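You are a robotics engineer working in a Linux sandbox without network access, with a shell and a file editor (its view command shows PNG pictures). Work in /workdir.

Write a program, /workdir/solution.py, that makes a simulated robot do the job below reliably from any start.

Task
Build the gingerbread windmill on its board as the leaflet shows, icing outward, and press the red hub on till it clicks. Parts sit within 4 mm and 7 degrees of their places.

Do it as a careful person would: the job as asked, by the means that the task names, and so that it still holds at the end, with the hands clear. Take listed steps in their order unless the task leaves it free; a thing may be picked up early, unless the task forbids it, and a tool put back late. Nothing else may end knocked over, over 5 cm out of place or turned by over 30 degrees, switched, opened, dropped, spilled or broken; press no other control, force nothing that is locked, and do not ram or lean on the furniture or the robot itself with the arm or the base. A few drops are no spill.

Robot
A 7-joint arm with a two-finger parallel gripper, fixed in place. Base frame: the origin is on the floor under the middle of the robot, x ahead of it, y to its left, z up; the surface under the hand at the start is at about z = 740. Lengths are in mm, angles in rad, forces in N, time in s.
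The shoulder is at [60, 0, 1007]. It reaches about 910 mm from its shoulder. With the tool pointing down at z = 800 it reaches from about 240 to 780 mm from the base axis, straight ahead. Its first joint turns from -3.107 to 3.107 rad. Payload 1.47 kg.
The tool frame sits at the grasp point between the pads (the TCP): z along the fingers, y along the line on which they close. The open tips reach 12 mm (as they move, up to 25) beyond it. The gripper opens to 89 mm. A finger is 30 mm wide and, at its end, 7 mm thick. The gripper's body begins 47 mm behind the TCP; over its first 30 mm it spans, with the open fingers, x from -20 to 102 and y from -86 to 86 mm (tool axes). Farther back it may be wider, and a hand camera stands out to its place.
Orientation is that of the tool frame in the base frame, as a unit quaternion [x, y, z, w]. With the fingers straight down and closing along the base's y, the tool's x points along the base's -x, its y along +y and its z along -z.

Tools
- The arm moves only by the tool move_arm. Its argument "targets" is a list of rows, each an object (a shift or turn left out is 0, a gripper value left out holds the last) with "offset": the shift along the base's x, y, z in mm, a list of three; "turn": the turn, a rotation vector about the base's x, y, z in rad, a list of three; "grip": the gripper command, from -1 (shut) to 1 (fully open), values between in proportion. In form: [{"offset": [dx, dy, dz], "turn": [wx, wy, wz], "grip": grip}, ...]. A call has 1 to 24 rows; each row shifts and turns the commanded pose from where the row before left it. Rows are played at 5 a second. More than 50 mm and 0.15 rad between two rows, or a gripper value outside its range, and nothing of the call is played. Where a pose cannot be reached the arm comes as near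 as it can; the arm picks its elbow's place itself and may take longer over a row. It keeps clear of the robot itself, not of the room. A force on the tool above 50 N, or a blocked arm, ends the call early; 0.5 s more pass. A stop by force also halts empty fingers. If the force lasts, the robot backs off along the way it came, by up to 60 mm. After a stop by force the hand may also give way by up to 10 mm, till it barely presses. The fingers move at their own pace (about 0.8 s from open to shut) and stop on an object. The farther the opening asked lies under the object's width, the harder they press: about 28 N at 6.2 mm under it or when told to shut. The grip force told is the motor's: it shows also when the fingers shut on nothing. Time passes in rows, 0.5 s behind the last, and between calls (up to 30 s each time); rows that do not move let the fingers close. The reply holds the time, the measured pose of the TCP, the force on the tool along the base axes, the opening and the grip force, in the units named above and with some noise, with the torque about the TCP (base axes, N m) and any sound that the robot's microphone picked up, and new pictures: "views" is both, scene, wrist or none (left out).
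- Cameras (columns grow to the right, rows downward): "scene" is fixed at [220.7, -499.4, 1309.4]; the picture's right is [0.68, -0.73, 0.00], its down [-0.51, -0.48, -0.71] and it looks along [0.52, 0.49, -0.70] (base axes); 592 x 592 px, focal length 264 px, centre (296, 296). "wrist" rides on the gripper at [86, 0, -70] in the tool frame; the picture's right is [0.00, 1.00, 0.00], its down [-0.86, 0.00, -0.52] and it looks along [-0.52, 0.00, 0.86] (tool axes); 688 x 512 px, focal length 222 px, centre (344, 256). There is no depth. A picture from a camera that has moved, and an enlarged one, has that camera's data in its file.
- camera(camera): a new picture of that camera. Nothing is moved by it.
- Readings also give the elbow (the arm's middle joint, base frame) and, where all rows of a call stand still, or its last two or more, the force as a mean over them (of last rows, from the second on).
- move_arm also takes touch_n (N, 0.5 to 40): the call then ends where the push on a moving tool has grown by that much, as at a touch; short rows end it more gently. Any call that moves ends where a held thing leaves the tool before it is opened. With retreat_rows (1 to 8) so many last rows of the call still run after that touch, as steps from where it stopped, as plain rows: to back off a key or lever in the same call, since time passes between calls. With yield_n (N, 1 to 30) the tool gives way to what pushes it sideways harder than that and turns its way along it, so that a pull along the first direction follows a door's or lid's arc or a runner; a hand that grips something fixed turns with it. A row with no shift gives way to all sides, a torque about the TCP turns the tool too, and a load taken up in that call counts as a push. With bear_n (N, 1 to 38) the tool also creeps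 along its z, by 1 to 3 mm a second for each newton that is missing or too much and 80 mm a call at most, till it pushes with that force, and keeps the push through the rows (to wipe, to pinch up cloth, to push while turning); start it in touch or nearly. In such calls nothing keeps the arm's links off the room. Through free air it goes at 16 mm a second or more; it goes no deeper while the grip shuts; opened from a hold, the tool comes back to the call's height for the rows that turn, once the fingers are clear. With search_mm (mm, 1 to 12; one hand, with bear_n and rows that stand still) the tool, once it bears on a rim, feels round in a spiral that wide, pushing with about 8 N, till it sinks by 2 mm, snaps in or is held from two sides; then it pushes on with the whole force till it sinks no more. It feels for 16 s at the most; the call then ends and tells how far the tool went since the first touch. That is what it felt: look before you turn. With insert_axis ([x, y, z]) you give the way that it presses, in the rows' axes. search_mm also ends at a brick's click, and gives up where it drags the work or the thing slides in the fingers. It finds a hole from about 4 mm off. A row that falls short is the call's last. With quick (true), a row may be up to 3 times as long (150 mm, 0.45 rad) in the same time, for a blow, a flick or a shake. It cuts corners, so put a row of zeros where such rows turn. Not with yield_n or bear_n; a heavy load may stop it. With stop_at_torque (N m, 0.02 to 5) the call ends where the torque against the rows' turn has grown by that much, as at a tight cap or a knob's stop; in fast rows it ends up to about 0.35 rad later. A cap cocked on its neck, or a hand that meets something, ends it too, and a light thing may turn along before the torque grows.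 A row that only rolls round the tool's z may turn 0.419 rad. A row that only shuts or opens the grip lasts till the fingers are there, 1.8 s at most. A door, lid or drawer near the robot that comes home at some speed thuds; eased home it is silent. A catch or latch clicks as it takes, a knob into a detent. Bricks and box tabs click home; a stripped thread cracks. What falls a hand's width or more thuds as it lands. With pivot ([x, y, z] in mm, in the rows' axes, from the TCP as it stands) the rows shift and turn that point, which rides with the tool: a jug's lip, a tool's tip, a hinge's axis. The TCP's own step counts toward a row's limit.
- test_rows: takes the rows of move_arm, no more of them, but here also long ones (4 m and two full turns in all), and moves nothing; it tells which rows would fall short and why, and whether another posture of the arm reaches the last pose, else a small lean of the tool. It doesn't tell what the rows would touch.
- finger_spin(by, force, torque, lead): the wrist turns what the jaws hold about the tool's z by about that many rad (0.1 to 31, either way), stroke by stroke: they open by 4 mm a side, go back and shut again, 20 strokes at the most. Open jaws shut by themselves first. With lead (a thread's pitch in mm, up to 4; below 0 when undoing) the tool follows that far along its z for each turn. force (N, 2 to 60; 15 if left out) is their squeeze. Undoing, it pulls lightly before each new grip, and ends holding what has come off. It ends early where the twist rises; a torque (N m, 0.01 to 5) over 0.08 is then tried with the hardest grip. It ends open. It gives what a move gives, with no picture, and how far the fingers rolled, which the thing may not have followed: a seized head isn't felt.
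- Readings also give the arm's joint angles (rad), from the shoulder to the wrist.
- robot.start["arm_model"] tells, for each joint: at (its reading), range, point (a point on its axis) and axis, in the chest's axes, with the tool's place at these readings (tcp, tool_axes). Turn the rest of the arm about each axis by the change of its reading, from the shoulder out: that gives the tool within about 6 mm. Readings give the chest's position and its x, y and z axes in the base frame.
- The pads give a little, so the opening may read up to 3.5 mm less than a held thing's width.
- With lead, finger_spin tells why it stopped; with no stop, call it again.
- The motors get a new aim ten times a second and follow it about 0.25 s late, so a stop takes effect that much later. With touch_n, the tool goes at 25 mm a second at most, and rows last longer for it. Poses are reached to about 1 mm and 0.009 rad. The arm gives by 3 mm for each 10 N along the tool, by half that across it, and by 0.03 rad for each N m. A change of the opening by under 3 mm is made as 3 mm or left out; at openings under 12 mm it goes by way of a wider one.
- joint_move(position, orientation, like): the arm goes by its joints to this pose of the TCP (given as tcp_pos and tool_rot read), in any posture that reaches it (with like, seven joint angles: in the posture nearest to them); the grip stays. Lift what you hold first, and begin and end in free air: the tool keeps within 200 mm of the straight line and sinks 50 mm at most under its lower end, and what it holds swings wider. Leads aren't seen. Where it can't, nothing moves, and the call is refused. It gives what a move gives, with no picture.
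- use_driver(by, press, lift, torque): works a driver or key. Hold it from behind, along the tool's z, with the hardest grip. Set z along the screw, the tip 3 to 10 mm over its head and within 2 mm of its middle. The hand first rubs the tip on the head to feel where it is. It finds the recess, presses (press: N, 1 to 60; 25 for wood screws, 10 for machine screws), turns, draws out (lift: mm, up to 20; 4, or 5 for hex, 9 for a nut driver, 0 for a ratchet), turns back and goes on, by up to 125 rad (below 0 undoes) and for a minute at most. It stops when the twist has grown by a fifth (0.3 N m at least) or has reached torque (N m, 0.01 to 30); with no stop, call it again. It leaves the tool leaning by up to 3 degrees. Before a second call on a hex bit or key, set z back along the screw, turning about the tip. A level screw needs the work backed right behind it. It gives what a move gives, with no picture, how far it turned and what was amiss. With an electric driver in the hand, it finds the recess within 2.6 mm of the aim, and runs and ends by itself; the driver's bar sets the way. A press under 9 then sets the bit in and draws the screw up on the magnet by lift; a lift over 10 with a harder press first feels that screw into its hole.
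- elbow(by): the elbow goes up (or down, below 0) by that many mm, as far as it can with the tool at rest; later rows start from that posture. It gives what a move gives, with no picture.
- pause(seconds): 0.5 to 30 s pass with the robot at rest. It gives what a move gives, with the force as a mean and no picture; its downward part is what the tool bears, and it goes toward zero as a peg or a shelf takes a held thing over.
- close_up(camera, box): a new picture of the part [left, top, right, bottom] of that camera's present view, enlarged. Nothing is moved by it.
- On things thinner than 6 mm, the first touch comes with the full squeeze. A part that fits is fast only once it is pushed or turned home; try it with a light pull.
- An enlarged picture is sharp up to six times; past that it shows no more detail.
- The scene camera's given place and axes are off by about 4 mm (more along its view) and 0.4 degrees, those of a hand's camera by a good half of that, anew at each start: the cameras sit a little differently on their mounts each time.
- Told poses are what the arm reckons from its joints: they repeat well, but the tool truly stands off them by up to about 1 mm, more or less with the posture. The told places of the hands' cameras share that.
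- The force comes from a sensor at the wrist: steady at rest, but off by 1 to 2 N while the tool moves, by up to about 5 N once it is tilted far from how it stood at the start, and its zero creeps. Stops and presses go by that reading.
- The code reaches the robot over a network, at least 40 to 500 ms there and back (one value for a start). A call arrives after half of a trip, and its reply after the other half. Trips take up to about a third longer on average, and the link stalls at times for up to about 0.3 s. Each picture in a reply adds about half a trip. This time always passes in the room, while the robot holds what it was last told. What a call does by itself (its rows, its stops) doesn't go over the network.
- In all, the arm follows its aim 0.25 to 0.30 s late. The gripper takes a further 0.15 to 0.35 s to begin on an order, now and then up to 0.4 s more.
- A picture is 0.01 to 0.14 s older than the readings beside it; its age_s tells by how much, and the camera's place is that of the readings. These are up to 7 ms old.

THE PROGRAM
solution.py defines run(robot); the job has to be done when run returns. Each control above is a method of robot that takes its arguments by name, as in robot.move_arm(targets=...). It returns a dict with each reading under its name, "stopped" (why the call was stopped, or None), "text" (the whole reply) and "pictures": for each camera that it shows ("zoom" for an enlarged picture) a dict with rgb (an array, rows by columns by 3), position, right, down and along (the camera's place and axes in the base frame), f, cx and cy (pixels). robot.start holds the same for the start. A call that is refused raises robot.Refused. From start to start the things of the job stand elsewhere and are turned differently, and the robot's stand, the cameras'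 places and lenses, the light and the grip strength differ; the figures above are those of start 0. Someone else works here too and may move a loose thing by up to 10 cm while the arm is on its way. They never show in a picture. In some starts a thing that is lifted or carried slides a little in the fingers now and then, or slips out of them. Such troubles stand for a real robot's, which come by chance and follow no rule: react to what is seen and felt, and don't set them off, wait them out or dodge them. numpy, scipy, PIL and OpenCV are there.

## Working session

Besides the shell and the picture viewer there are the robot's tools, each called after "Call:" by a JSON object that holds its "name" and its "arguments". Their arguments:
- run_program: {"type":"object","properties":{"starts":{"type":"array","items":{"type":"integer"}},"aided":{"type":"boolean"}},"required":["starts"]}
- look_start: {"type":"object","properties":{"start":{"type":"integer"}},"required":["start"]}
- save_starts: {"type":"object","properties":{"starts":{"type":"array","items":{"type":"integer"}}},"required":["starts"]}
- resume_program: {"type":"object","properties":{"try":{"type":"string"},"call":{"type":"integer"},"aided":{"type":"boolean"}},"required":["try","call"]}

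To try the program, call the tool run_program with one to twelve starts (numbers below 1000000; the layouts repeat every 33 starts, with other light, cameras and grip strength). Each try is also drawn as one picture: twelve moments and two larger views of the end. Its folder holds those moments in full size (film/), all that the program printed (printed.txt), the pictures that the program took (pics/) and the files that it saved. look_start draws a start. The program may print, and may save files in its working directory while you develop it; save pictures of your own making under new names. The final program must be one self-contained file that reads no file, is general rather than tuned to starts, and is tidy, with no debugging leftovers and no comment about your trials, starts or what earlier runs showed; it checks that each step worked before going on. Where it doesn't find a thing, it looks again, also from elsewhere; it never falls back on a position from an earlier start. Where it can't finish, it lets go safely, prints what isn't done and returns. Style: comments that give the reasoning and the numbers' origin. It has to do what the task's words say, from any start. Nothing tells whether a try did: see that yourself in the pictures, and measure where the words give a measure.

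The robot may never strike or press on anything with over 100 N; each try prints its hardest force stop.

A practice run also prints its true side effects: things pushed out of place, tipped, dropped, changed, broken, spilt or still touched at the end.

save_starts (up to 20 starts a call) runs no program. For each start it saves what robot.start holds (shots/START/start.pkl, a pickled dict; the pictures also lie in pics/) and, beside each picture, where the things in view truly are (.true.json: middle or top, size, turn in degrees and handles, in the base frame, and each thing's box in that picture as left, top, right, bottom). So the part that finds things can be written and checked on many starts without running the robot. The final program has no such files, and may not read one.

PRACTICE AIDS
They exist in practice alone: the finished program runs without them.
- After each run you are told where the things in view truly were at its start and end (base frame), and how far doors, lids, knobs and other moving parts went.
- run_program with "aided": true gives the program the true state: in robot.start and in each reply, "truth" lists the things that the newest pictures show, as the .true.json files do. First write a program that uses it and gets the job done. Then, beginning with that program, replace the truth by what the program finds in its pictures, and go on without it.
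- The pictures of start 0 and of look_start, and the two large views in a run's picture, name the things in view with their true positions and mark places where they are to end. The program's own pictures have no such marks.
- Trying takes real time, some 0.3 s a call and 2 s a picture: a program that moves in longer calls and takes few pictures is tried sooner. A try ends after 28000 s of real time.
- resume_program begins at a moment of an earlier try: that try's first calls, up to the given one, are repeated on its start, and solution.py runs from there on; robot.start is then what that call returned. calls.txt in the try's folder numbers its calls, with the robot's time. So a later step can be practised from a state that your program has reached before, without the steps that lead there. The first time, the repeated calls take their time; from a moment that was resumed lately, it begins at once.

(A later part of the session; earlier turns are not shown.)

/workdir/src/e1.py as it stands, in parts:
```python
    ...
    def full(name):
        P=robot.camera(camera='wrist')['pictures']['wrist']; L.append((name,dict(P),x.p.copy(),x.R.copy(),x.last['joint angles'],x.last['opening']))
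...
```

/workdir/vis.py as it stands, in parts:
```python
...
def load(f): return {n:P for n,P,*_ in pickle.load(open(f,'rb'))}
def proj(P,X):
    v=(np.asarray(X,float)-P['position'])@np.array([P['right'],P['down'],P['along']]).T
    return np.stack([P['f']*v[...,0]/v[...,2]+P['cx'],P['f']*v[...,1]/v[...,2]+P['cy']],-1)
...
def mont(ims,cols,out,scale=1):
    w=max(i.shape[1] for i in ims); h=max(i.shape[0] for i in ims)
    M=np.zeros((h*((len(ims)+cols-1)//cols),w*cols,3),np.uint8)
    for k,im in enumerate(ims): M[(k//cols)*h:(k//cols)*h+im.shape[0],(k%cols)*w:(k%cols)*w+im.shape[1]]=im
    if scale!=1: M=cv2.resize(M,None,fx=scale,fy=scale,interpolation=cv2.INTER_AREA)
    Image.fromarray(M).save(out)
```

View /workdir/v/a.png

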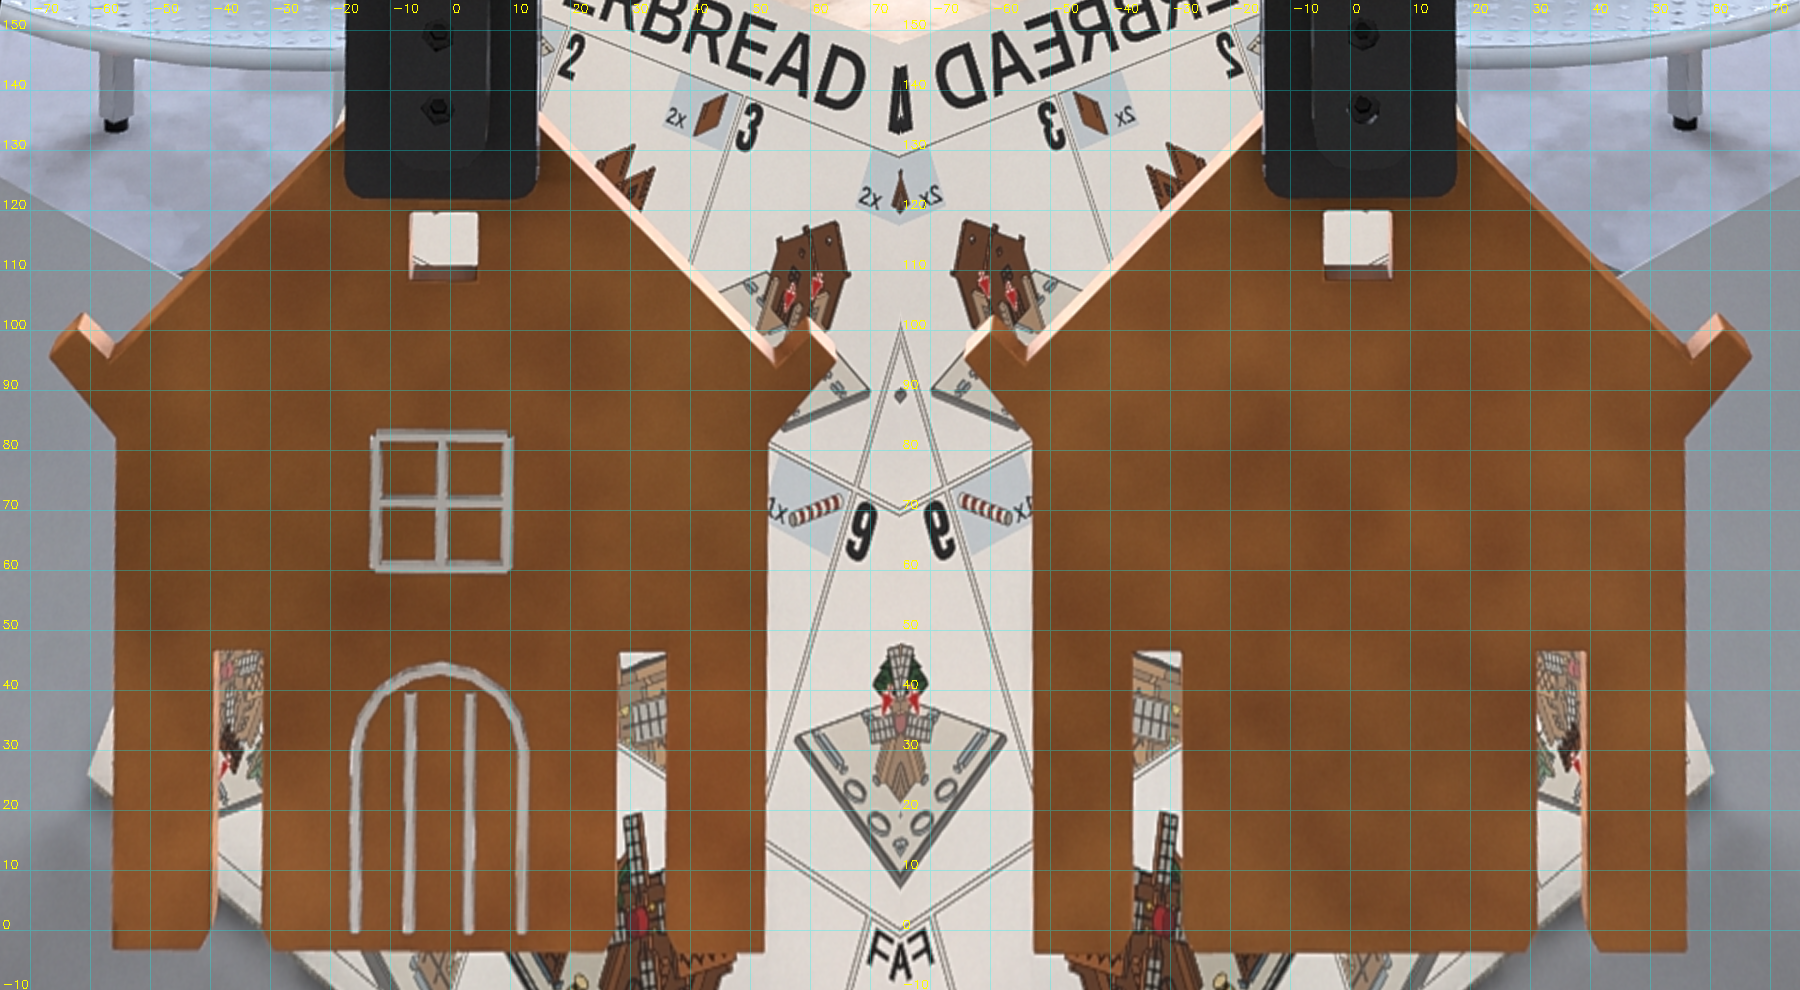

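View /workdir/v/b.png

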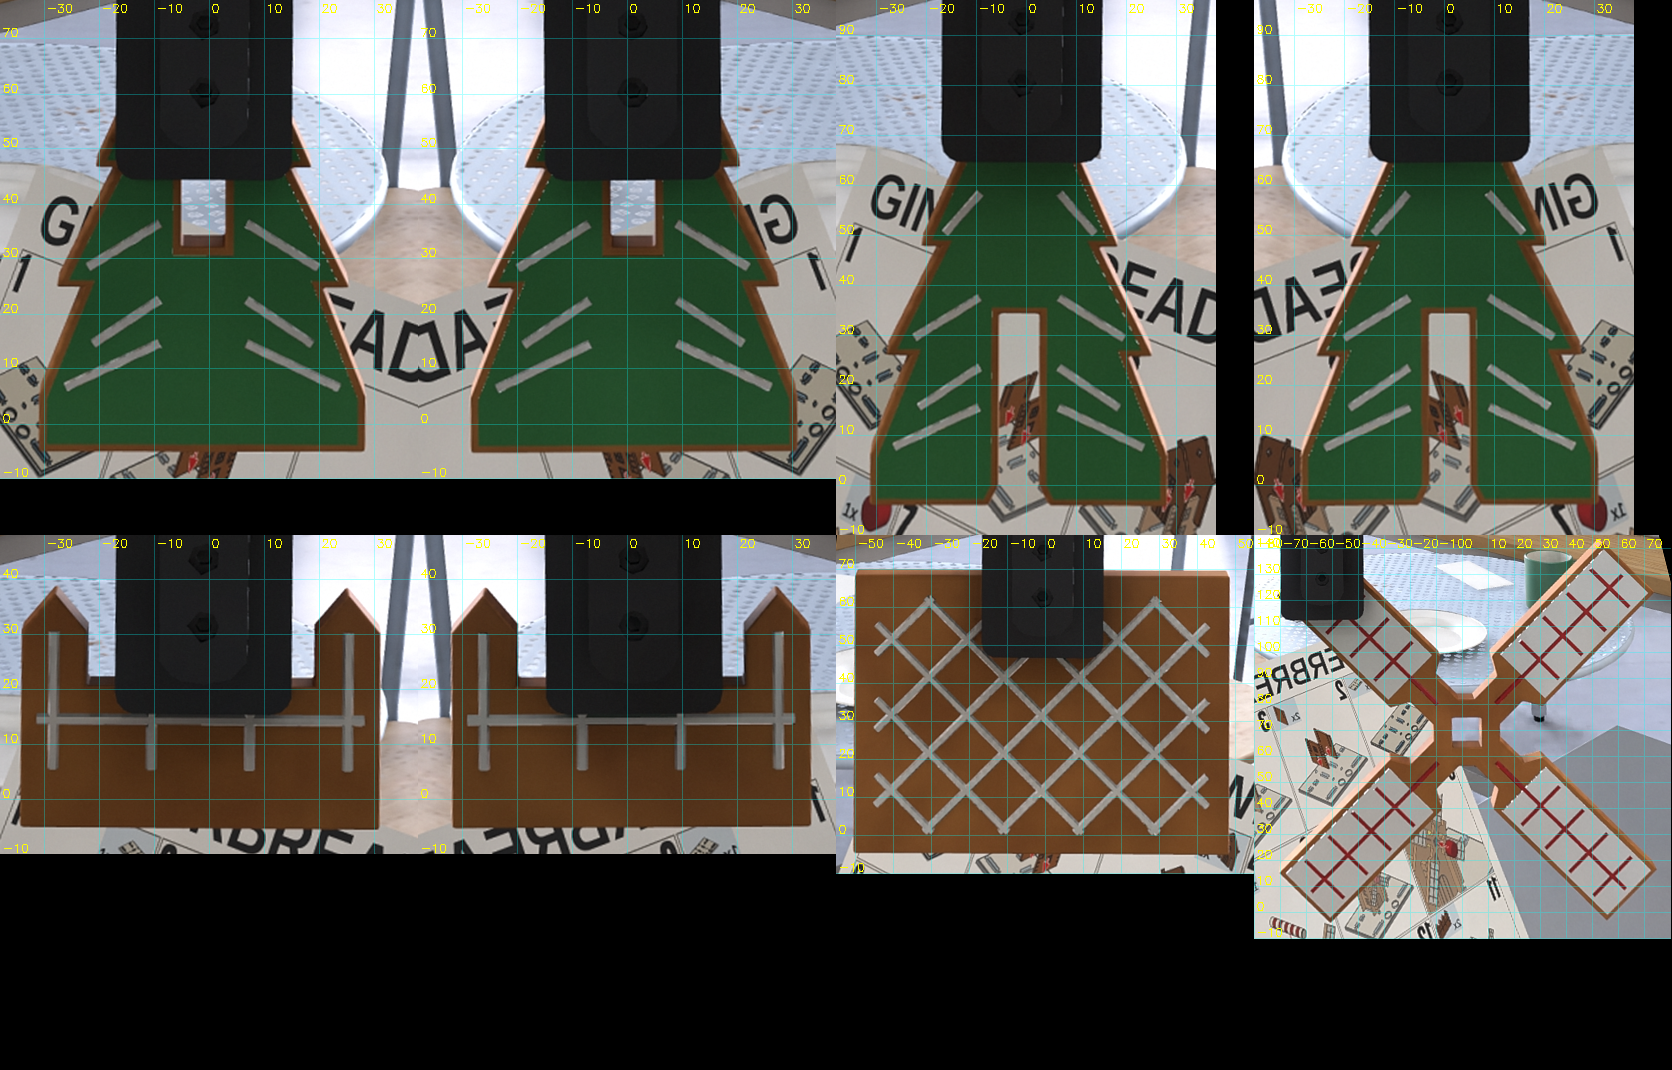

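View /workdir/v/c.png

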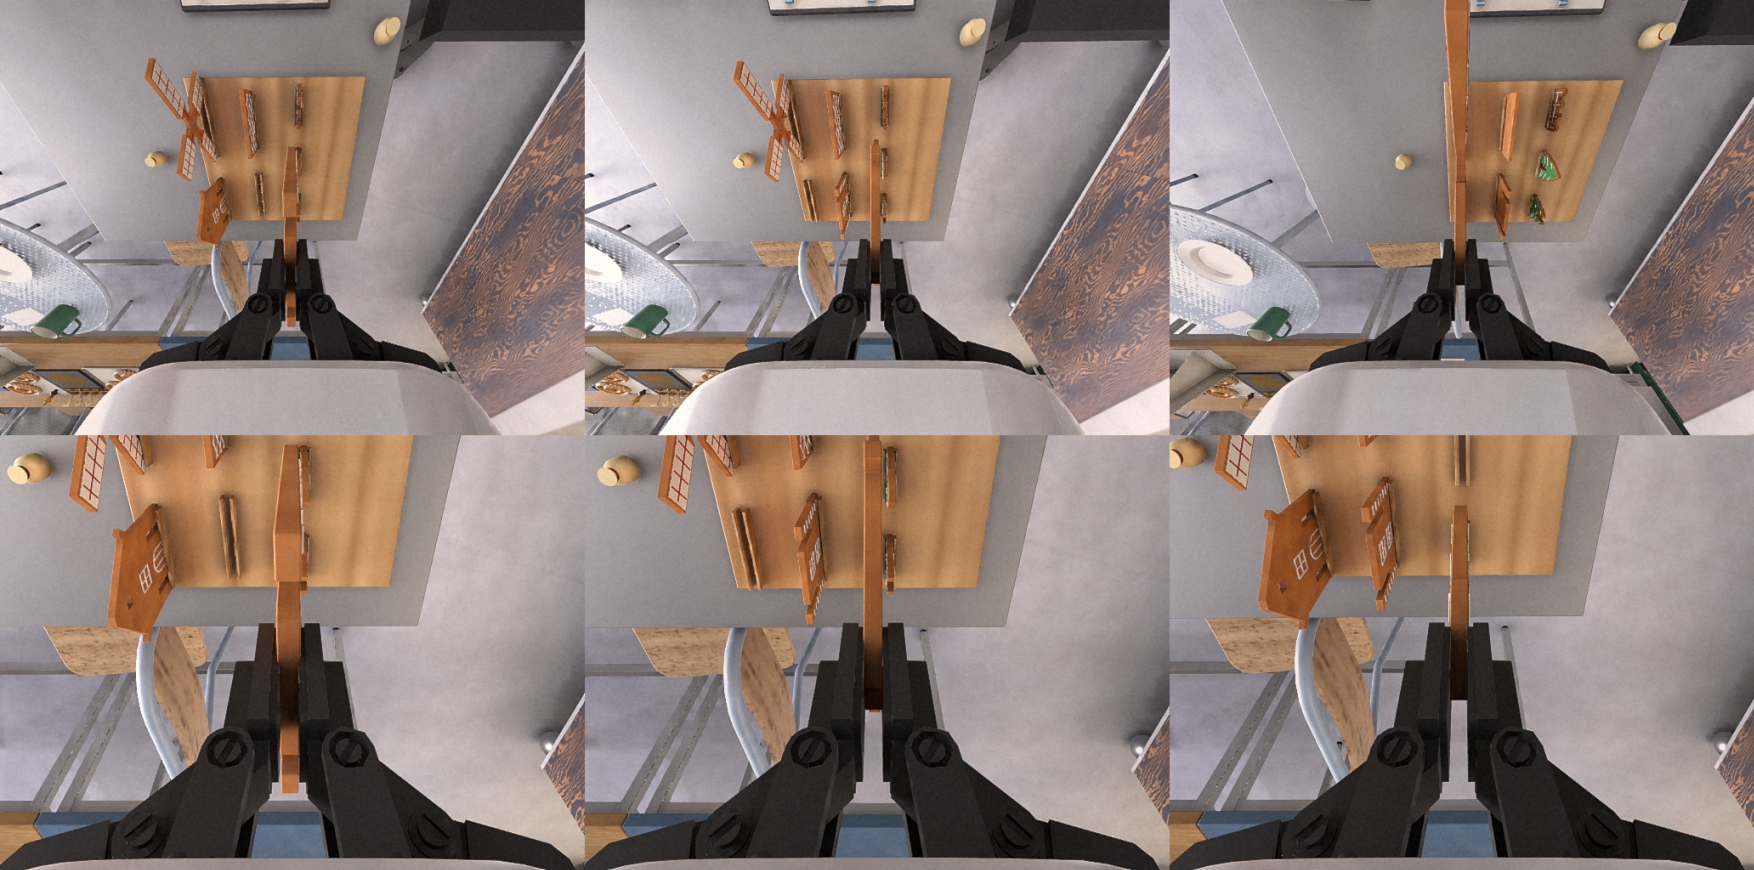

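```bash
cd /workdir; cat > src/a_math.py <<'E'
import itertools

import cv2
import numpy as np
from scipy.spatial.transform import Rotation

# ------------------------------------------------------------------ geometry
# Poses are 4 x 4 matrices; lengths are in mm and angles in rad.

EX, EY, EZ = np.eye(3)
DEG = np.pi / 180


def unit(v):
    v = np.asarray(v, float)
    return v / np.linalg.norm(v, axis=-1, keepdims=True)


def pose(at=(0, 0, 0), turn=(0, 0, 0)):
    """A pose from a place and a rotation vector."""
    T = np.eye(4)
    T[:3, :3] = Rotation.from_rotvec(np.array(turn, float)).as_matrix()
    T[:3, 3] = at
    return T


def frame(at, x, z):
    """A pose with the given z axis, and its x axis as near to x as can be."""
    z = unit(z)
    x = unit(np.asarray(x, float) - z * np.dot(x, z))
    T = np.eye(4)
    T[:3] = np.column_stack([x, np.cross(z, x), z, at])
    return T


def inv(T):
    out = np.eye(4)
    out[:3, :3] = T[:3, :3].T
    out[:3, 3] = -T[:3, :3].T @ T[:3, 3]
    return out


def apply(T, points):
    return np.asarray(points, float) @ T[:3, :3].T + T[:3, 3]


def shifted(T, by):
    """The pose moved by a vector of the frame that it is given in."""
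    return pose(by) @ T


def turn_of(T):
    return Rotation.from_matrix(T[:3, :3]).as_rotvec()


def twist(T):
    """Shift and rotation vector of a (small) pose, as six numbers."""
    return np.r_[T[:3, 3], turn_of(T)]


def gap(A, B):
    """Distance and angle between two poses."""
    d = twist(inv(A) @ B)
    return np.linalg.norm(d[:3]), np.linalg.norm(d[3:])


def between(A, B, share):
    """The pose that lies a share of the straight way from A to B."""
    d = twist(inv(A) @ B) * share
    return A @ pose(d[:3], d[3:])


def heading(v):
    return np.arctan2(v[1], v[0])


def level(angle):
    return np.array([np.cos(angle), np.sin(angle), 0.0])

E
cat > src/b_solid.py <<'E'

# -------------------------------------------------------------------- solids

UPRIGHT = frame((0, 0, 0), EX, -EY)     # draws in x and z, with depth toward -y
FLAT = np.eye(4)                        # draws in x and y, with depth upward


class Solid:
    """Faces (to tell what hides what) and edges (to be found in pictures)."""

    def __init__(self):
        self.faces = []     # (loops, normal, stuff)
        self.edges = []     # (from, to, normal, other normal, stuff, sharp)

    def prism(self, loops, place, low, high, stuff, decor=False):
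        """An outline with holes, drawn out along z of `place`. Of decor only the contour counts."""
        up = place[:3, 2]
        bottoms, tops = [], []
        for k, loop in enumerate(loops):
            loop = np.array(loop, float)
            after = np.roll(loop, -1, 0)
            if (np.sum(loop[:, 0] * after[:, 1] - loop[:, 1] * after[:, 0]) > 0) != (k == 0):
                loop = loop[::-1]
            a, b = (apply(place, np.c_[loop, np.full(len(loop), z)]) for z in (low, high))
            bottoms.append(a)
            tops.append(b)
            out = unit(np.cross(np.roll(a, -1, 0) - a, up))
            for i in range(len(loop)):
                j = (i + 1) % len(loop)
                sharp = not decor and out[i] @ out[j] < 0.95
                self.edges += [(a[i], a[j], out[i], -up, stuff, not decor),
                               (b[i], b[j], out[i], up, stuff, not decor),
                               (a[j], b[j], out[i], out[j], stuff, sharp)]
                if not decor:
                    self.faces.append(([np.array([a[i], a[j], b[j], b[i]])], out[i], stuff))
        if not decor:
            self.faces.append((bottoms, -up, stuff))
        if not decor or len(loops[0]) > 4 or stuff != "line":
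            self.faces.append((tops, up, stuff))
        return self

    def box(self, x, y, z, stuff, place=FLAT):
        return self.prism([[(x[0], y[0]), (x[1], y[0]), (x[1], y[1]), (x[0], y[1])]], place, *z, stuff)

    def lathe(self, profile, place, stuff, sides=28):
        """A turned body; the profile lists (radius, z) with the stuff to its left."""
        angles = np.arange(sides + 1) * 2 * np.pi / sides
        ring = np.c_[np.cos(angles), np.sin(angles), 0 * angles]
        mid = unit(ring[1:] + ring[:-1])
        points = [apply(place, ring * r + EZ * z) for r, z in profile]
        normals = [unit(mid * (z1 - z0) - EZ * (r1 - r0)) @ place[:3, :3].T
                   for (r0, z0), (r1, z1) in zip(profile, profile[1:])]
        for k, n in enumerate(normals):
            a, b = points[k], points[k + 1]
            if profile[k][1] == profile[k + 1][1]:
                self.faces.append(([a, b], n[0], stuff))
            for i in range(sides):
                if profile[k][1] != profile[k + 1][1]:
                    self.faces.append(([np.array([a[i], a[i + 1], b[i + 1], b[i]])], n[i], stuff))
                    self.edges.append((a[i], b[i], n[i], n[i - 1], stuff, False))
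                if profile[k][0] > 0:
                    before = normals[k - 1][i]
                    self.edges.append((a[i], a[i + 1], n[i], before, stuff, n[i] @ before < 0.5))
        return self

    def done(self):
        a, b, n, m, stuff, sharp = zip(*self.edges)
        self.a, self.b, self.n, self.m = (np.array(v) for v in (a, b, n, m))
        self.stuff = np.array([STUFFS.index(s) for s in stuff])
        self.sharp = np.array(sharp)
        self.normals = np.array([normal for _, normal, _ in self.faces])
        self.anchors = np.array([loops[0][0] for loops, _, _ in self.faces])
        self.low, self.high = self.a.min(0), self.a.max(0)
        self.middle = (self.low + self.high) / 2
        self.corners = np.array(list(itertools.product(*zip(self.low, self.high))))
        return self

E
cat > dev_shapes.py <<'E'
# parametric shapes used only to measure the kit
exec(open('/workdir/src/a_math.py').read())
STUFFS=['none','bread','line','icing','rail','green','red','yellow','black','sack','wood','hand']
exec(open('/workdir/src/b_solid.py').read())
def mirrored(half): return list(half)+[(-x,z) for x,z in reversed(half) if x!=0]
def line(s,a,b,p,sides=(1,),stuff='line'):
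    a,b=np.array(a,float),np.array(b,float); d=unit(b-a); n=np.array([-d[1],d[0]])*p['lw']/2; e=d*p['le']
    for sd in sides:
        lo,hi=sorted((sd*p['t'],sd*(p['t']+p['lh'])))
        s.prism([[a-n-e,b-n+e,b+n+e,a+n-e]],UPRIGHT,lo,hi,stuff,True)
def window(s,z,p):
    w=p['ww']
    for k in (-w,0,w):
        line(s,(k,z-w),(k,z+w),p); line(s,(-w,z+k),(w,z+k),p)
COM=dict(t=3.5,lw=1.8,lh=1.,le=0.)
def wall(p):
    s=Solid(); c,g=p['sx'],p['sg']; H=p['H']; W=p['W']
    s.prism([mirrored([(W,0),(W,H),(c+g+p['cw'],H),(c+g,H-p['ch']),(c+g,p['sz']),(c-g,p['sz']),(c-g,H-p['ch']),(c-g-p['cw'],H)])],UPRIGHT,-p['t'],p['t'],'bread')
    window(s,p['w1'],p); window(s,p['w2'],p)
    for k in range(7):
        for sg in (1,-1): line(s,(sg*p['d0'],p['dz']+k*p['dd']),(sg*p['d1'],p['dz']+k*p['dd']),p)
    return s.done()
P={}
P['wall']=dict(COM,W=55,H=100,sx=36,sg=4.3,cw=2,ch=4,sz=49.5,w1=35,w2=72,ww=11,d0=44,d1=52,dz=16,dd=12)
def gable(p):
    s=Solid(); c,g=p['sx'],p['sg']; W=p['W']; h=p['hh']; z=p['hz']
    s.prism([mirrored([(c-g-p['cw'],0),(c-g,p['ch']),(c-g,p['sz']),(c+g,p['sz']),(c+g,p['ch']),(c+g+p['cw'],0),(W,0),(W,p['e']),(p['x1'],p['z1']),(p['x2'],p['z2']),(p['x3'],p['z3']),(p['x4'],p['H'])]),[(-h,z-h),(h,z-h),(h,z+h),(-h,z+h)]],UPRIGHT,-p['t'],p['t'],'bread')
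    window(s,p['w1'],p); r=p['dr']
    pts=[(r,p['d0'])]+[(r*np.cos(a),p['d1']+r*np.sin(a)) for a in np.linspace(0,np.pi,9)]+[(-r,p['d0'])]
    for a,b in zip(pts,pts[1:]): line(s,a,b,p)
    for sg in (1,-1): line(s,(sg*p['px'],p['d0']),(sg*p['px'],p['pz']),p)
    return s.done()
P['gable']=dict(COM,W=55,H=150,sx=34,sg=4.3,cw=2,ch=4,sz=50.5,e=86,x1=66.3,z1=100,x2=61,z2=105.3,x3=55.6,z3=99.6,x4=5,hh=5.8,hz=118.5,w1=75,ww=11,dr=14,d0=3,d1=33,px=5,pz=43)
def roof(p):
    s=Solid(); W=p['W']
    s.prism([mirrored([(W,0),(W,p['H'])])],UPRIGHT,-p['t'],p['t'],'bread')
    zc=p['zc']; X=p['X']; Z=p['Z']
    for k in range(-3,4):
        o=k*p['sp']; z0=max(-Z,-X-o); z1=min(Z,X-o)
        for sg in (1,-1): line(s,(sg*(o+z0),zc+z0),(sg*(o+z1),zc+z1),p)
    return s.done()
P['roof']=dict(COM,W=50,H=74,zc=36,X=44,Z=31,sp=20)
def inset(loop,d):
    loop=np.array(loop,float); e=unit(np.roll(loop,-1,0)-loop); n=np.c_[-e[:,1],e[:,0]]; m=np.roll(n,1,0)
    return loop+d*(n+m)/(1+np.sum(n*m,1))[:,None]
def tree(p,fork):
    s=Solid(); g=p['sg']
    side=[(p['W'],0),(p['W'],p['z0']),(p['x1'],p['z1']),(p['x2'],p['z1']),(p['x3'],p['z2']),(p['x4'],p['z2'])]
    if fork: half=side+[(p['x5'],p['H']),(g+p['cw'],p['H']),(g,p['H']-p['ch']),(g,p['sz'])]
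    else: half=[(g,p['sz']),(g,p['ch']),(g+p['cw'],0)]+side+[(0,p['H'])]
    o=mirrored(half); s.prism([o],UPRIGHT,-p['t'],p['t'],'bread')
    for sd in (1,-1):
        s.prism([inset(o,p['in'])],UPRIGHT,*sorted((sd*p['t'],sd*(p['t']+p['gh']))),'green',True)
    for k in range(4):
        for sg in (1,-1): line(s,(sg*p['lx'],p[f'a{k}']),(sg*p[f'x_{k}'],p[f'b{k}']),p,(1,-1))
    return s.done()
TR=dict(COM,W=30,z0=10,x1=21,z1=30,x2=26.5,x3=16,z2=52,x4=19.5,sg=4.3,cw=2,ch=4,gh=.3,lx=8,a0=19,b0=11,x_0=25,a1=27,b1=19,x_1=20,a2=41,b2=33,x_2=21,a3=62,b3=54,x_3=15); TR['in']=1
P['fork']=dict(TR,H=72,x5=10,sz=37); P['point']=dict(TR,H=92,sz=38)
def fork(p): return tree(p,True)
def point(p): return tree(p,False)
def fence(p):
    s=Solid(); w=p['pw']; o=[(-p['W'],0),(p['W'],0)]
    xs=[p['W']-w,(p['W']-w)/3,-(p['W']-w)/3,w-p['W']]
    for k,x in enumerate(xs):
        o+=([(x+w,p['z0'])] if k else [])+[(x+w,p['z1']),(x,p['H']),(x-w,p['z1'])]+([(x-w,p['z0'])] if k<3 else [])
    s.prism([o],UPRIGHT,-p['t'],p['t'],'bread')
    for x in xs: line(s,(x,p['l0']),(x,p['l1']),p,(1,-1))
    line(s,(-p['lx'],p['lz']),(p['lx'],p['lz']),p,(1,-1))
    return s.done()
P['fence']=dict(COM,W=33,pw=6,z0=26,z1=36,H=43,l0=10,l1=35,lx=30,lz=19.5)
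def sail(p):
    s=Solid(); o=[]; h=p['hh']; R=[np.array([[np.cos(a),np.sin(a)],[-np.sin(a),np.cos(a)]]) for a in np.pi/4+np.arange(4)*np.pi/2]
    arm=np.array([(p['r0'],-p['w0']),(p['r1'],-p['w0']),(p['r2'],-p['w1']),(p['r3'],-p['w1']),(p['r3'],p['w1']),(p['r2'],p['w1']),(p['r1'],p['w0']),(p['r0'],p['w0'])])
    s.prism([np.vstack([arm@r for r in R]),[(-h,-h),(h,-h),(h,h),(-h,h)]],UPRIGHT,-p['t'],p['t'],'bread')
    for r in R:
        for sd in (1,-1):
            s.prism([np.array([(p['c0'],-p['cw']),(p['c1'],-p['cw']),(p['c1'],p['cw']),(p['c0'],p['cw'])])@r],UPRIGHT,*sorted((sd*p['t'],sd*(p['t']+p['gh']))),'icing',True)
        line(s,np.array((p['l0'],0))@r,np.array((p['l1'],0))@r,p,(1,-1),'red')
        for k in range(4): line(s,np.array((p['k0']+k*p['kd'],-p['kw']))@r,np.array((p['k0']+k*p['kd'],p['kw']))@r,p,(1,-1),'red')
    return s.done()
P['sail']=dict(COM,hh=5.8,r0=12,w0=7,r1=22,r2=28,w1=13,r3=91,c0=30,c1=89,cw=11,gh=.3,l0=16,l1=88,k0=40,kd=13,kw=10.5)
def rail(s,at,ang,half,off,p):
    "runs along `ang`; its inner face lies `off` to the left of `at`"
    d=level(ang); left=np.cross(EZ,d)
    s.prism([[(off,0),(off+p['rw'],0),(off+p['rw'],p['rh']),(off+p['rc'],p['rh']),(off,p['rh']-p['rv'])]],frame(np.r_[at,0],left,d),-half,half,'rail')
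def board(p):
    s=Solid()
    s.box((-p['W'],p['W']),(-p['D'],p['D']),(-p['T'],-p['it']),'black')
    s.prism([[(-p['iw'],-p['id']),(p['iw'],-p['id']),(p['iw'],p['id']),(-p['iw'],p['id'])]],FLAT,-p['it'],0,'icing',True)
    for sg in (1,-1):
        for k in (0,np.pi):
            rail(s,(sg*p['wx'],p['wy']),np.pi/2+k,p['wl'],p['g'],p); rail(s,(sg*p['wx'],p['wy']),k,p['sl'],p['we'],p)
            for o in (1,-1): rail(s,(sg*p['tx']+o*p['to'],p['ty']),k,p['tl'],p['g'],p)
            rail(s,(sg*p['tx'],p['ty']),np.pi/2+k,p['sl2'],p['te'],p)
            rail(s,(sg*p['fx'],p['fy']),k,p['fl'],p['g'],p); rail(s,(sg*p['fx'],p['fy']),np.pi/2+k,p['sl'],p['fe'],p)
        s.lathe([(p['r0'],0),(p['r1'],0),(p['r1'],p['ch']),(p['r0'],p['ch']),(p['r0'],0)],pose((sg*p['cx'],p['cy'],0)),'rail')
    return s.done()
P['board']=dict(W=150,D=110,T=12,it=.5,iw=147,id=107,rw=4,rh=9,rc=2,rv=3,g=4.3,wx=34,wy=30,wl=24,sl=6,we=56,tx=110,ty=45,to=17.5,tl=9.5,sl2=6.5,te=31,fx=105,fy=-75,fl=28,fe=34,r0=15.5,r1=19,ch=4,cx=30,cy=-82)
def axle(p):
    s=Solid(); h=p['h']; c=p['c']
    sq=lambda h:[[(-h,-h),(h,-h),(h,h),(-h,h)]]
    s.prism(sq(h),UPRIGHT,-p['L']+p['cl'],0,'black'); s.prism(sq(h),UPRIGHT,p['C'],p['S']-p['cl2'],'black')
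    s.lathe([(0,0),(p['R'],0),(p['R'],p['C']),(0,p['C'])],UPRIGHT,'yellow')
    s.lathe([(0,p['S']),(p['r'],p['S']),(p['r'],p['E']-1),(p['r']-1,p['E']),(0,p['E'])],UPRIGHT,'black',16)
    f=UPRIGHT@pose(turn=EZ*np.pi/4); q=2**.5
    s.lathe([(0,-p['L']),((h-c)*q,-p['L']),(h*q,-p['L']+p['cl']),(0,-p['L']+p['cl'])],f,'black',4)
    s.lathe([(0,p['S']-p['cl2']),(h*q,p['S']-p['cl2']),((h-p['c2'])*q,p['S']),(0,p['S'])],f,'black',4)
    return s.done()
P['axle']=dict(h=5,c=2,cl=4,L=86,C=20,R=12,S=28,cl2=2,c2=1.5,r=3.5,E=38)
def hub(p): return Solid().lathe([(0,0),(p['R'],0),(p['R'],p['L']-p['c']),(p['R']-p['c'],p['L']),(0,p['L'])],UPRIGHT,'red').done()
P['hub']=dict(R=12,L=16,c=1.5)
def stick(p):
    s=Solid(); L=p['L']
    z=[-L]+[k*p['d']+e*p['w'] for k in range(-2,3) for e in (-1,1)]+[L]
    for k in range(11): s.lathe([(0,z[k]),(p['R'],z[k]),(p['R'],z[k+1]),(0,z[k+1])],UPRIGHT,'red' if k%2 else 'icing',20)
    return s.done()
P['stick']=dict(R=8,L=50,d=18,w=4)
def sack(p): return Solid().lathe([(0,0),(p['r0'],0),(p['r1'],p['z1']),(p['r2'],p['z2']),(p['r3'],p['z3']),(p['r4'],p['z4']),(p['r5'],p['H']),(0,p['H'])],FLAT,'sack',20).done()
P['sack']=dict(r0=12.5,r1=14,z1=4,r2=13.5,z2=20,r3=10,z3=27,r4=6.5,z4=31,r5=9,H=38)
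E
cat > src/d_vision.py <<'E'

# -------------------------------------------------------------------- vision

# The wrist camera's given place on the tool: x is the picture's right, z its line of sight.
MOUNT = frame((86, 0, -70), EY, (-0.5164, 0, 0.8563))
HAND = "hand"       # parent of all that rides with the tool


class Body:
    """A solid (or a camera's mount) with a pose in its parent's frame."""

    def __init__(self, name, solid, place, parent=None):
        self.name, self.solid, self.place, self.parent = name, solid, place, parent

    def at(self, tool=None):
        if self.parent is None:
            return self.place
        return (tool if self.parent is HAND else self.parent.at(tool)) @ self.place

    def rides_on(self, other):
        return self is other or (isinstance(self.parent, Body) and self.parent.rides_on(other))


class View:
    """A picture, with the tool's pose and the jaws' opening when it was taken."""

    def __init__(self, picture, mount, tool, opening, white=np.ones(3)):
        self.rgb = picture["rgb"].astype(np.float32) / np.float32(white)
        self.f, self.centre = picture["f"], np.array([picture["cx"], picture["cy"]])
        self.size = np.array(self.rgb.shape[1::-1])
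        self.told = frame(picture["position"], picture["right"], picture["along"])
        self.mount, self.opening = mount, opening
        # A wrist picture tells the tool's pose to more digits than the readings do.
        self.tool = self.told @ inv(MOUNT) if mount.parent is HAND else tool

    def camera(self):
        return self.mount.at(self.tool)

    def project(self, points):
        """Pixel coordinates (whole numbers are pixel middles) and depths of base-frame points."""
        p = apply(inv(self.camera()), points)
        depth = np.maximum(p[..., 2], 1.0)
        return p[..., :2] / depth[..., None] * self.f + self.centre - 0.5, p[..., 2]

    def inside(self, pixels, depth, margin=3):
        return (depth > 15) & np.all((pixels > margin) & (pixels < self.size - 1 - margin), -1)

    def sample(self, image, pixels):
        pixels = pixels.astype(np.float32)
        return cv2.remap(image, pixels[..., 0], pixels[..., 1], cv2.INTER_LINEAR, borderMode=cv2.BORDER_REPLICATE)

    def render(self, bodies):
        """For each pixel: 1 / depth, the index of the body seen there (else -1) and its stuff."""
        near = np.zeros(self.size[::-1], np.float32)
        owner = np.full(self.size[::-1], -1, np.int16)
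        stuffs = np.zeros(self.size[::-1], np.uint8)
        into_camera = inv(self.camera())
        for index, body in enumerate(bodies):
            T, solid = into_camera @ body.at(self.tool), body.solid
            corners = apply(T, solid.corners)
            if corners[:, 2].min() > 5:
                box = corners[:, :2] / corners[:, 2:] * self.f + self.centre
                if np.any(box.max(0) < 0) or np.any(box.min(0) > self.size):
                    continue
            normals = solid.normals @ T[:3, :3].T
            offsets = np.sum(normals * apply(T, solid.anchors), 1)
            for k in np.flatnonzero(offsets < -1e-3):
                loops = [apply(T, loop) for loop in solid.faces[k][0]]
                if loops[0][:, 2].min() < 5:
                    continue
                loops = [p[:, :2] / p[:, 2:] * self.f + self.centre - 0.5 for p in loops]
                every = np.vstack(loops)
                low = np.maximum(every.min(0), 0).astype(int)
                high = np.minimum(every.max(0) + 2, self.size).astype(int)
                if np.any(high <= low):
                    continue
                mask = np.zeros((high - low)[::-1], np.uint8)
                cv2.fillPoly(mask, [np.round((p - low) * 8).astype(np.int32) for p in loops], 1, shift=3)
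                u, v = ((np.arange(low[i], high[i]) + 0.5 - self.centre[i]) / self.f for i in (0, 1))
                n = normals[k] / offsets[k]
                face = np.minimum(n[0] * u + n[1] * v[:, None] + n[2], self.nearest(solid.faces[k][0][0], T))
                window = np.s_[low[1]:high[1], low[0]:high[0]]
                front = (mask > 0) & (face > near[window])
                near[window][front] = face[front]
                owner[window][front] = index
                stuffs[window][front] = STUFFS.index(solid.faces[k][2])
        return near, owner, stuffs

    @staticmethod
    def nearest(loop, T):
        return 1 / (loop @ T[2, :3] + T[2, 3]).min()


def likeness(rgb, stuff):
    """How well colours (0 to 1) pass for a stuff; shading changes the ratios of the channels little."""
    logs = np.log(np.maximum(rgb, 0) + 6)
    tint = np.stack([logs[..., 0] - logs[..., 1], logs[..., 1] - logs[..., 2], logs.max(-1)], -1)
    low, high = TINT_LOW[stuff], TINT_HIGH[stuff]
    off = np.maximum(np.maximum(low - tint, tint - high), 0) / (0.08, 0.10, 0.25)
    return np.exp(-0.5 * np.sum(off ** 2, -1))


class Probes:
    """Points on the edges of a body that a view should show, and how to look for them."""

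    def __init__(self, view, body, near, count=900):
        self.view, self.body = view, body
        solid, T = body.solid, body.at(view.tool)
        eye = apply(inv(T), view.camera()[:3, 3])
        sight = unit(eye - (solid.a + solid.b) / 2)
        facing = np.sum(solid.n * sight, 1), np.sum(solid.m * sight, 1)
        contour = (facing[0] > 0) != (facing[1] > 0)
        crease = solid.sharp & (np.minimum(*facing) > 0.1)
        edges = np.flatnonzero(contour | crease)
        length = np.linalg.norm(solid.b - solid.a, axis=1)
        number = np.ceil(length[edges] / max(1.2, length[edges].sum() / count)).astype(int)
        edge = np.repeat(edges, number)
        share = np.concatenate([(np.arange(n) + 0.5) / n for n in number])
        span = length[edge] / np.repeat(number, number)
        local = solid.a[edge] + (solid.b - solid.a)[edge] * share[:, None]
        along = unit(solid.b - solid.a)[edge]
        # The way across the edge, square to the line of sight and pointing off the body.
        across = np.cross(along, unit(local - eye))
        slant = np.linalg.norm(across, axis=1)
        across *= np.where(np.sum(across * (solid.n + solid.m)[edge], 1) < 0, -1, 1)[:, None]
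        pixels, depth = view.project(apply(T, local))
        normal = across @ (view.camera()[:3, :3].T @ T[:3, :3]).T
        normal = normal[:, :2] / (np.linalg.norm(normal[:, :2], axis=1, keepdims=True) + 1e-9)
        # A point is hidden where the picture is nearer on either side of its edge.
        sides = [view.sample(near, (pixels + normal * side)[None])[0] for side in (-2.5, 2.5)]
        hidden = 1 / (np.minimum(*sides) + 1e-9) < depth - 1.0 - 3 * depth / view.f
        crowded = 1 / (sides[1] + 1e-9) < depth - 4.0 - 12 * depth / view.f
        keep = view.inside(pixels, depth) & ~hidden & ~crowded & (slant > 0.12)
        self.edge, self.share, self.local = edge[keep], share[keep], local[keep]
        self.pixels, self.depth, self.normal = pixels[keep], depth[keep], normal[keep]
        self.contour, self.stuff = contour[self.edge], solid.stuff[self.edge]
        self.span = (span * slant)[keep]
        self.points = apply(T, self.local)

    def gradient(self):
        """Pixels that each point moves across its edge for a millimetre along the base's axes."""
        ray = (self.pixels + 0.5 - self.view.centre) / self.view.f
        g = np.c_[self.normal, -np.sum(self.normal * ray, 1)] * (self.view.f / self.depth)[:, None]
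        return g @ self.view.camera()[:3, :3].T

    def jacobian(self, free):
        """The same for small shifts and turns of each free body, in that body's own frame."""
        g, blocks = self.gradient(), []
        for body in free:
            sign = int(self.body.rides_on(body)) - int(self.view.mount.rides_on(body))
            T = body.at(self.view.tool)
            blocks += [sign * g @ T[:3, :3], sign * np.cross(self.points - T[:3, 3], g) @ T[:3, :3]]
        return np.hstack(blocks)

    def scan(self, reach, steps=20):
        """Rate how much the picture looks like each point's edge, up to `reach` pixels to either side."""
        self.step = max(0.7, reach / steps)
        image = cv2.GaussianBlur(self.view.rgb, (0, 0), max(0.8, 0.7 * self.step))
        self.offsets = np.arange(-steps, steps + 1) * self.step
        line = np.arange(-steps - 3, steps + 4)[:, None] * self.step * self.normal[:, None] + self.pixels[:, None]
        tangent = self.normal[:, None, ::-1] * (1, -1) * max(1.5, self.step)
        colour = sum(self.view.sample(image, line + tangent * k) for k in (-1, 0, 1)) / 3
        bright = (colour[:, :-6] + colour[:, 6:]).mean(-1) / 2
        self.slope = np.linalg.norm(colour[:, 4:-2] - colour[:, 2:-4], axis=-1)
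        contrast = self.slope / (bright + 25)
        stuff = self.stuff[:, None]
        inner, outer = likeness(colour[:, :-6], stuff), likeness(colour[:, 6:], stuff)
        # An icing line must be lighter than its ground; a crease has the same stuff on both sides.
        lighter = (colour[:, 2:-4] - colour[:, 4:-2])[..., 2] > 0
        fitting = np.where(self.contour[:, None], inner * (1 - 0.45 * outer), 0.7 * inner * outer)
        fitting = np.where(stuff == STUFFS.index("line"), lighter * (0.3 + 0.7 * inner), fitting)
        padded = np.pad(self.slope, ((0, 0), (1, 1)), mode="edge")
        before, after = padded[:, :-2], padded[:, 2:]
        peak = (self.slope > before) & (self.slope > after)
        self.rating = peak * fitting * contrast ** 2 / (contrast ** 2 + 0.09 ** 2)
        self.places = self.offsets + self.step * peak * (after - before) / (2 * (2 * self.slope - before - after) + 1e-6)

    def match(self, expected, width):
        """The best edge near where each point is expected: its offset, and the trust in it (0 to 1)."""
        rating = self.rating * np.exp(-0.5 * ((self.places - expected[:, None]) / width[:, None]) ** 2)
        best = rating.argmax(1)[:, None]
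        return np.take_along_axis(self.places, best, 1)[:, 0], np.take_along_axis(rating, best, 1)[:, 0]

    def score(self, expected, width):
        """How well each row of expected offsets meets the edges; `width` is in pixels."""
        spread = np.exp(-0.5 * (np.arange(-6, 7) * self.step / max(width, 0.8 * self.step)) ** 2)
        padded = np.pad(self.rating, ((0, 0), (7, 7)))
        smooth = np.max([w * padded[:, k:k + len(self.offsets) + 2] for k, w in enumerate(spread)], 0)
        smooth[:, [0, -1]] = 0
        index = np.clip(np.round((expected - self.offsets[0]) / self.step) + 1, 0, len(self.offsets) + 1)
        return smooth[np.arange(len(smooth)), index.astype(int)] @ self.span


class Fit:
    """Moves bodies till their edges lie on those in the pictures.

    `free` gives, for each body that may move, the spread (six numbers, in its own frame) of what
    is known about its pose. `seen` are the bodies whose edges count, `hiding(view)` all that may
    stand in the way. Afterwards `support[body]` is the share of a body's contour that was found,
    `length[body]` how much of it was in sight, and `spread[body]` the doubt that is left.
    """

    def __init__(self, views, seen, free, hiding, search=True, passes=3):
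        self.views, self.seen, self.free, self.hiding = views, seen, list(free), hiding
        self.sigma = np.maximum(np.concatenate([free[body] for body in self.free]), 1e-5)
        self.prior = [body.place for body in self.free]
        self.cov = np.diag(self.sigma ** 2)
        self.support = {body: 0.0 for body in seen}
        self.length = {body: 0.0 for body in seen}
        for number in range(passes):
            if not self.look(wide=number == 0):
                break
            self.settle(self.search() if search and number == 0 else np.zeros(len(self.sigma)))
        doubt = np.sqrt(np.diag(self.cov)).reshape(-1, 6)
        self.spread = dict(zip(self.free, doubt))

    def look(self, wide):
        self.probes = []
        for view in self.views:
            near = view.render(self.seen + [b for b in self.hiding(view) if b not in self.seen])[0]
            for body in self.seen:
                probes = Probes(view, body, near)
                if len(probes.edge) >= 6:
                    probes.J = probes.jacobian(self.free)
                    doubt = np.sqrt(((probes.J * self.sigma) ** 2).sum(1))
                    probes.scan(3 * np.percentile(doubt, 75) if wide else 1.5 * view.f / np.median(probes.depth))
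                    self.probes.append(probes)
        return bool(self.probes)

    def search(self, draws=1500):
        """The best of many poses drawn from the prior, then again and again round the best ones."""
        random = np.random.default_rng(0)
        tries = random.normal(size=(draws, len(self.sigma))) * self.sigma * random.uniform(0.3, 1.5, (draws, 1))
        for narrow in (0.35, 0.2, 0.12, 0.06, 0.03):
            score = sum(p.score(tries @ p.J.T, narrow * p.offsets[-1] / 3) for p in self.probes)
            score = score / max(score.max(), 1e-6) - 0.004 * np.sum((tries / self.sigma) ** 2, 1)
            best = tries[np.argsort(-score)[:30]]
            steps = random.normal(size=tries.shape) * self.sigma * narrow * random.uniform(0.2, 1.5, (draws, 1))
            tries = np.vstack([best, (np.repeat(best, draws // 30, 0) + steps)[30:]])
        return best[0]

    def settle(self, step):
        """Weighted least squares, with ever less patience for edges that lie off."""
        moved = np.concatenate([twist(inv(T) @ body.place) for T, body in zip(self.prior, self.free)])
        for patience in (2.5, 2.0, 1.6, 1.3, 1.0, 1.0):
            normal, right = np.diag(self.sigma ** -2.0), -moved / self.sigma ** 2
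            for p in self.probes:
                # An edge is good to some 0.2 mm or half a pixel, and its errors persist over some 8 mm.
                error = np.hypot(0.2 * p.view.f / p.depth, 0.5 * p.step / 0.7)
                p.found, p.trust = p.match(p.J @ step, 1.3 * patience * error)
                p.weight = p.trust * p.span / 8 / error ** 2
                normal += (p.J.T * p.weight) @ p.J
                right += (p.J.T * p.weight) @ p.found
            step = np.linalg.solve(normal, right)
        self.cov = np.linalg.inv(normal)
        for body, d in zip(self.free, step.reshape(-1, 6)):
            body.place = body.place @ pose(d[:3], d[3:])
        for body in self.seen:
            own = [p for p in self.probes if p.body is body]
            self.length[body] = sum(p.span @ p.contour for p in own)
            found = sum((p.span * p.contour) @ np.minimum(p.trust / 0.3, 1) for p in own)
            self.support[body] = found / (self.length[body] + 1e-6)

E
cat > src/c_tint.py <<'E'

# Colours under white light, as ranges of log(R/G), log(G/B) and log(brightest channel).
TINTS = {
    "none":   ((-9, -9, 0), (9, 9, 9)),
    "bread":  ((0.38, 0.38, 3.2), (0.85, 1.10, 5.6)),
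    "line":   ((-0.10, -0.10, 4.2), (0.28, 0.35, 5.7)),
    "icing":  ((-0.08, -0.10, 4.4), (0.12, 0.18, 5.7)),
    "rail":   ((-0.45, -0.35, 3.3), (-0.10, -0.06, 5.6)),
    "green":  ((-0.95, 0.25, 3.2), (-0.25, 0.95, 5.5)),
    "red":    ((0.75, -0.45, 3.5), (2.00, 0.25, 5.6)),
    "yellow": ((0.02, 0.90, 4.0), (0.40, 2.60, 5.7)),
    "black":  ((-0.15, -0.18, 0.0), (0.25, 0.25, 4.4)),
    "sack":   ((0.04, 0.25, 4.3), (0.24, 0.75, 5.7)),
    "wood":   ((0.20, 0.32, 3.9), (0.45, 0.68, 5.6)),
    "hand":   ((-9, -9, 0), (9, 9, 9)),
}
STUFFS = list(TINTS)
TINT_LOW, TINT_HIGH = np.array(list(TINTS.values()), np.float32).transpose(1, 0, 2)
E
cat > dev.py <<'E'
import pickle,time
from vis import mont
exec(open('/workdir/dev_shapes.py').read())
exec(open('/workdir/src/c_tint.py').read()); exec(open('/workdir/src/d_vision.py').read())
np.set_printoptions(precision=2,suppress=True,linewidth=170)
def hand_solid(op):
    s=Solid(); g=op/2; tip=np.interp(op,[20,45,70,89],[25,23.5,18,12])
    for sg in (1,-1):
        s.box((-15.5,15.5),sorted((sg*g,sg*(g+7))),(tip-38,tip),'hand'); s.box((-9,9),sorted((sg*g,sg*(g+14))),(tip-40,tip-8),'hand')
        s.prism([[(sg*(g+1),tip-38),(sg*(g+18),tip-38),(sg*(50+op*.42),-38-op*.3),(sg*50,-85),(sg*8,-50)]],frame((0,0,0),EY,EX),-14,14,'hand')
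    s.box((-20,27),(-51,51),(-75,-46),'hand')
    return s.done()
def hiding(others):
    return lambda v:[Body('hand',hand_solid(v.opening),np.eye(4),HAND)]+others
def overlay(fit,vi,sc=1):
    v=fit.views[vi]; im=np.clip(v.rgb,0,255).astype(np.uint8).copy()
    if sc!=1: im=cv2.resize(im,None,fx=sc,fy=sc,interpolation=cv2.INTER_CUBIC)
    for p in fit.probes:
        if p.view is v:
            for px,t,c in zip(p.pixels,p.trust,p.contour):
                cv2.circle(im,tuple(np.round(((px+.5)*sc-.5)*8).astype(int)),8,((0,255,0) if c else (0,255,255)) if t>.15 else (255,0,255),-1,cv2.LINE_AA,3)
    return im
def shapefit(name,views,bodies,free,others,fixed=(),iters=4,sig=1.0,extra=[]):
    build=globals()[name]; p=P[name]; keys=[k for k in p if k not in fixed]; p0=np.array([p[k] for k in keys],float)
    for it in range(iters):
        s=build(p)
        for b in bodies: b.solid=s
        f=Fit(views,bodies+extra,free,hiding(others),search=False,passes=1 if it else 2)
        f.look(False)
        D=[build({**p,k:p[k]+.01}) for k in keys]
        n=len(f.sigma); sg=np.r_[f.sigma,np.full(len(keys),sig)]
        for q in f.probes:
            if q.body in bodies:
                g=q.gradient()@q.body.at(q.view.tool)[:3,:3]
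                J=np.stack([np.sum(g*(d.a[q.edge]+(d.b-d.a)[q.edge]*q.share[:,None]-q.local),1)/.01 for d in D],1)
            else: J=np.zeros((len(q.edge),len(keys)))
            q.J2=np.c_[q.J,J]
        moved=np.r_[np.zeros(n),np.array([p[k] for k in keys])-p0]; step=np.zeros(len(sg))
        for pat in ((4,3,2,1.5,1) if it<2 else (1.5,1,1,.8)):
            N=np.diag(sg**-2.); r=-moved/sg**2
            for q in f.probes:
                err=np.hypot(.2*q.view.f/q.depth,.5); fo,tr=q.match(q.J2@step,1.3*pat*err); w=tr*q.span/8/err**2
                N+=(q.J2.T*w)@q.J2; r+=(q.J2.T*w)@fo
            step=np.linalg.solve(N,r)
        for b,d in zip(f.free,step[:n].reshape(-1,6)): b.place=b.place@pose(d[:3],d[3:])
        for k,d in zip(keys,step[n:]): p[k]+=d
    sd=np.sqrt(np.diag(np.linalg.inv(N)))[n:]
    print(name,' '.join(f"{k}={p[k]:.2f}"+(f"({s:.1f})" if s>.25 else '') for k,s in zip(keys,sd)))
    for b in bodies: b.solid=build(p)
    return Fit(views,bodies+extra,free,hiding(others),search=False,passes=2)
def S6(t,r): return np.r_[np.broadcast_to(t,3),np.broadcast_to(r,3)*DEG].astype(float)
def show(b): 
    d=twist(b.place); print(b.name,d[:3],d[3:]/DEG)
E
cat > m1.py <<'E'
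from dev import *
A=pickle.load(open('runs/006_start0/L.pkl','rb'))
mount=Body('mount',None,MOUNT.copy(),HAND)
c=A[1][1]['rgb'].reshape(-1,3); w=np.median(c,0); w=w/w.mean(); print(w)
V={a[0]:View(a[1],mount,None,89,w) for a in A}
B=Body('board',board(P['board']),pose((455,43,752),EZ*91*DEG))
vs=[v for k,v in V.items() if k.startswith('board_')]
t=time.time()
f=Fit(vs,[B],{B:S6((2,2,2),(.1,.1,1)),mount:S6(2,.25)},hiding([])); print(time.time()-t,f.support[B]); show(B); print(twist(inv(MOUNT)@mount.place)*[1,1,1,57.3,57.3,57.3])
vs=[v for k,v in V.items() if k.startswith('board')]
f=shapefit('board',vs,[B],{B:S6((2,2,2),(.1,.1,1)),mount:S6(2,.25)},[]); show(B); print(f.support[B],twist(inv(MOUNT)@mount.place)*[1,1,1,57.3,57.3,57.3],f.spread[mount]*[1,1,1,57.3,57.3,57.3])
mont([overlay(f,i) for i in (0,2,5,6)],2,'v/a.png')
pickle.dump((mount.place,w,B.place),open('cal0.pkl','wb'))
for v in vs:
    b=Body('b',B.solid,B.place.copy()); g=Fit([v],[b],{b:S6(1,.2)},hiding([]),search=False); print(twist(inv(B.place)@b.place)*[1,1,1,57.3,57.3,57.3],round(g.support[b],2))
E
python3 m1.py
```

```text
[1.08 0.99 0.93]
0.9226469993591309 0.746304042551123
board [455.97  43.09 752.71] [-0.06  0.01 90.92]
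[ 0.87 -1.11 -4.8   0.09 -0.01  0.01]
board W=150.91(0.4) D=110.56(0.3) T=14.06(0.6) it=2.70 iw=146.85(0.4) id=106.64(0.3) rw=3.96 rh=6.92 rc=1.74 rv=2.59 g=4.15 wx=34.27 wy=30.26 wl=24.07 sl=6.07 we=56.27 tx=108.87(0.3) ty=45.36 to=17.16 tl=9.00 sl2=6.08 te=31.07 fx=103.83(0.3) fy=-75.67 fl=28.12 fe=34.04 r0=15.50 r1=18.74 ch=4.77 cx=30.24 cy=-82.69
board [455.94  43.11 754.65] [ 0.03  0.11 90.99]
0.9154845263771463 [ 0.77 -1.41 -6.22 -0.04  0.02 -0.06] [0.17 0.07 0.07 0.01 0.04 0.07]
[-0.03  0.03  0.02  0.   -0.03  0.02] 0.88
[-0.01  0.1  -0.01  0.01 -0.02  0.01] 0.99
[-0.02  0.03  0.03 -0.04  0.    0.  ] 1.0
[-0.01  0.04  0.12  0.1  -0.04  0.01] 0.95
[ 0.16 -0.02  0.12 -0.02  0.01  0.02] 0.91
[ 0.08 -0.04  0.06 -0.01  0.05  0.  ] 0.99
[ 0.39 -0.19  0.49 -0.06 -0.12  0.04] 0.99
[ 0.09 -0.11  0.08 -0.03 -0.    0.02] 0.98
[ 0.11  0.04 -0.15 -0.02 -0.04  0.  ] 0.91
[ 0.11  0.07 -0.11 -0.01 -0.05  0.01] 0.98
[ 0.07  0.14 -0.14  0.01  0.02 -0.02] 0.94
[ 0.07  0.12 -0.06  0.04  0.07 -0.02] 0.98
[-0.07  0.02  0.04  0.03  0.01 -0.  ] 0.83
[-0.12 -0.13  0.05  0.01  0.01 -0.  ] 0.97
[-0.05 -0.05 -0.1  -0.02  0.03 -0.01] 0.92
[ 0.01  0.07 -0.24 -0.03 -0.04 -0.02] 0.99
```

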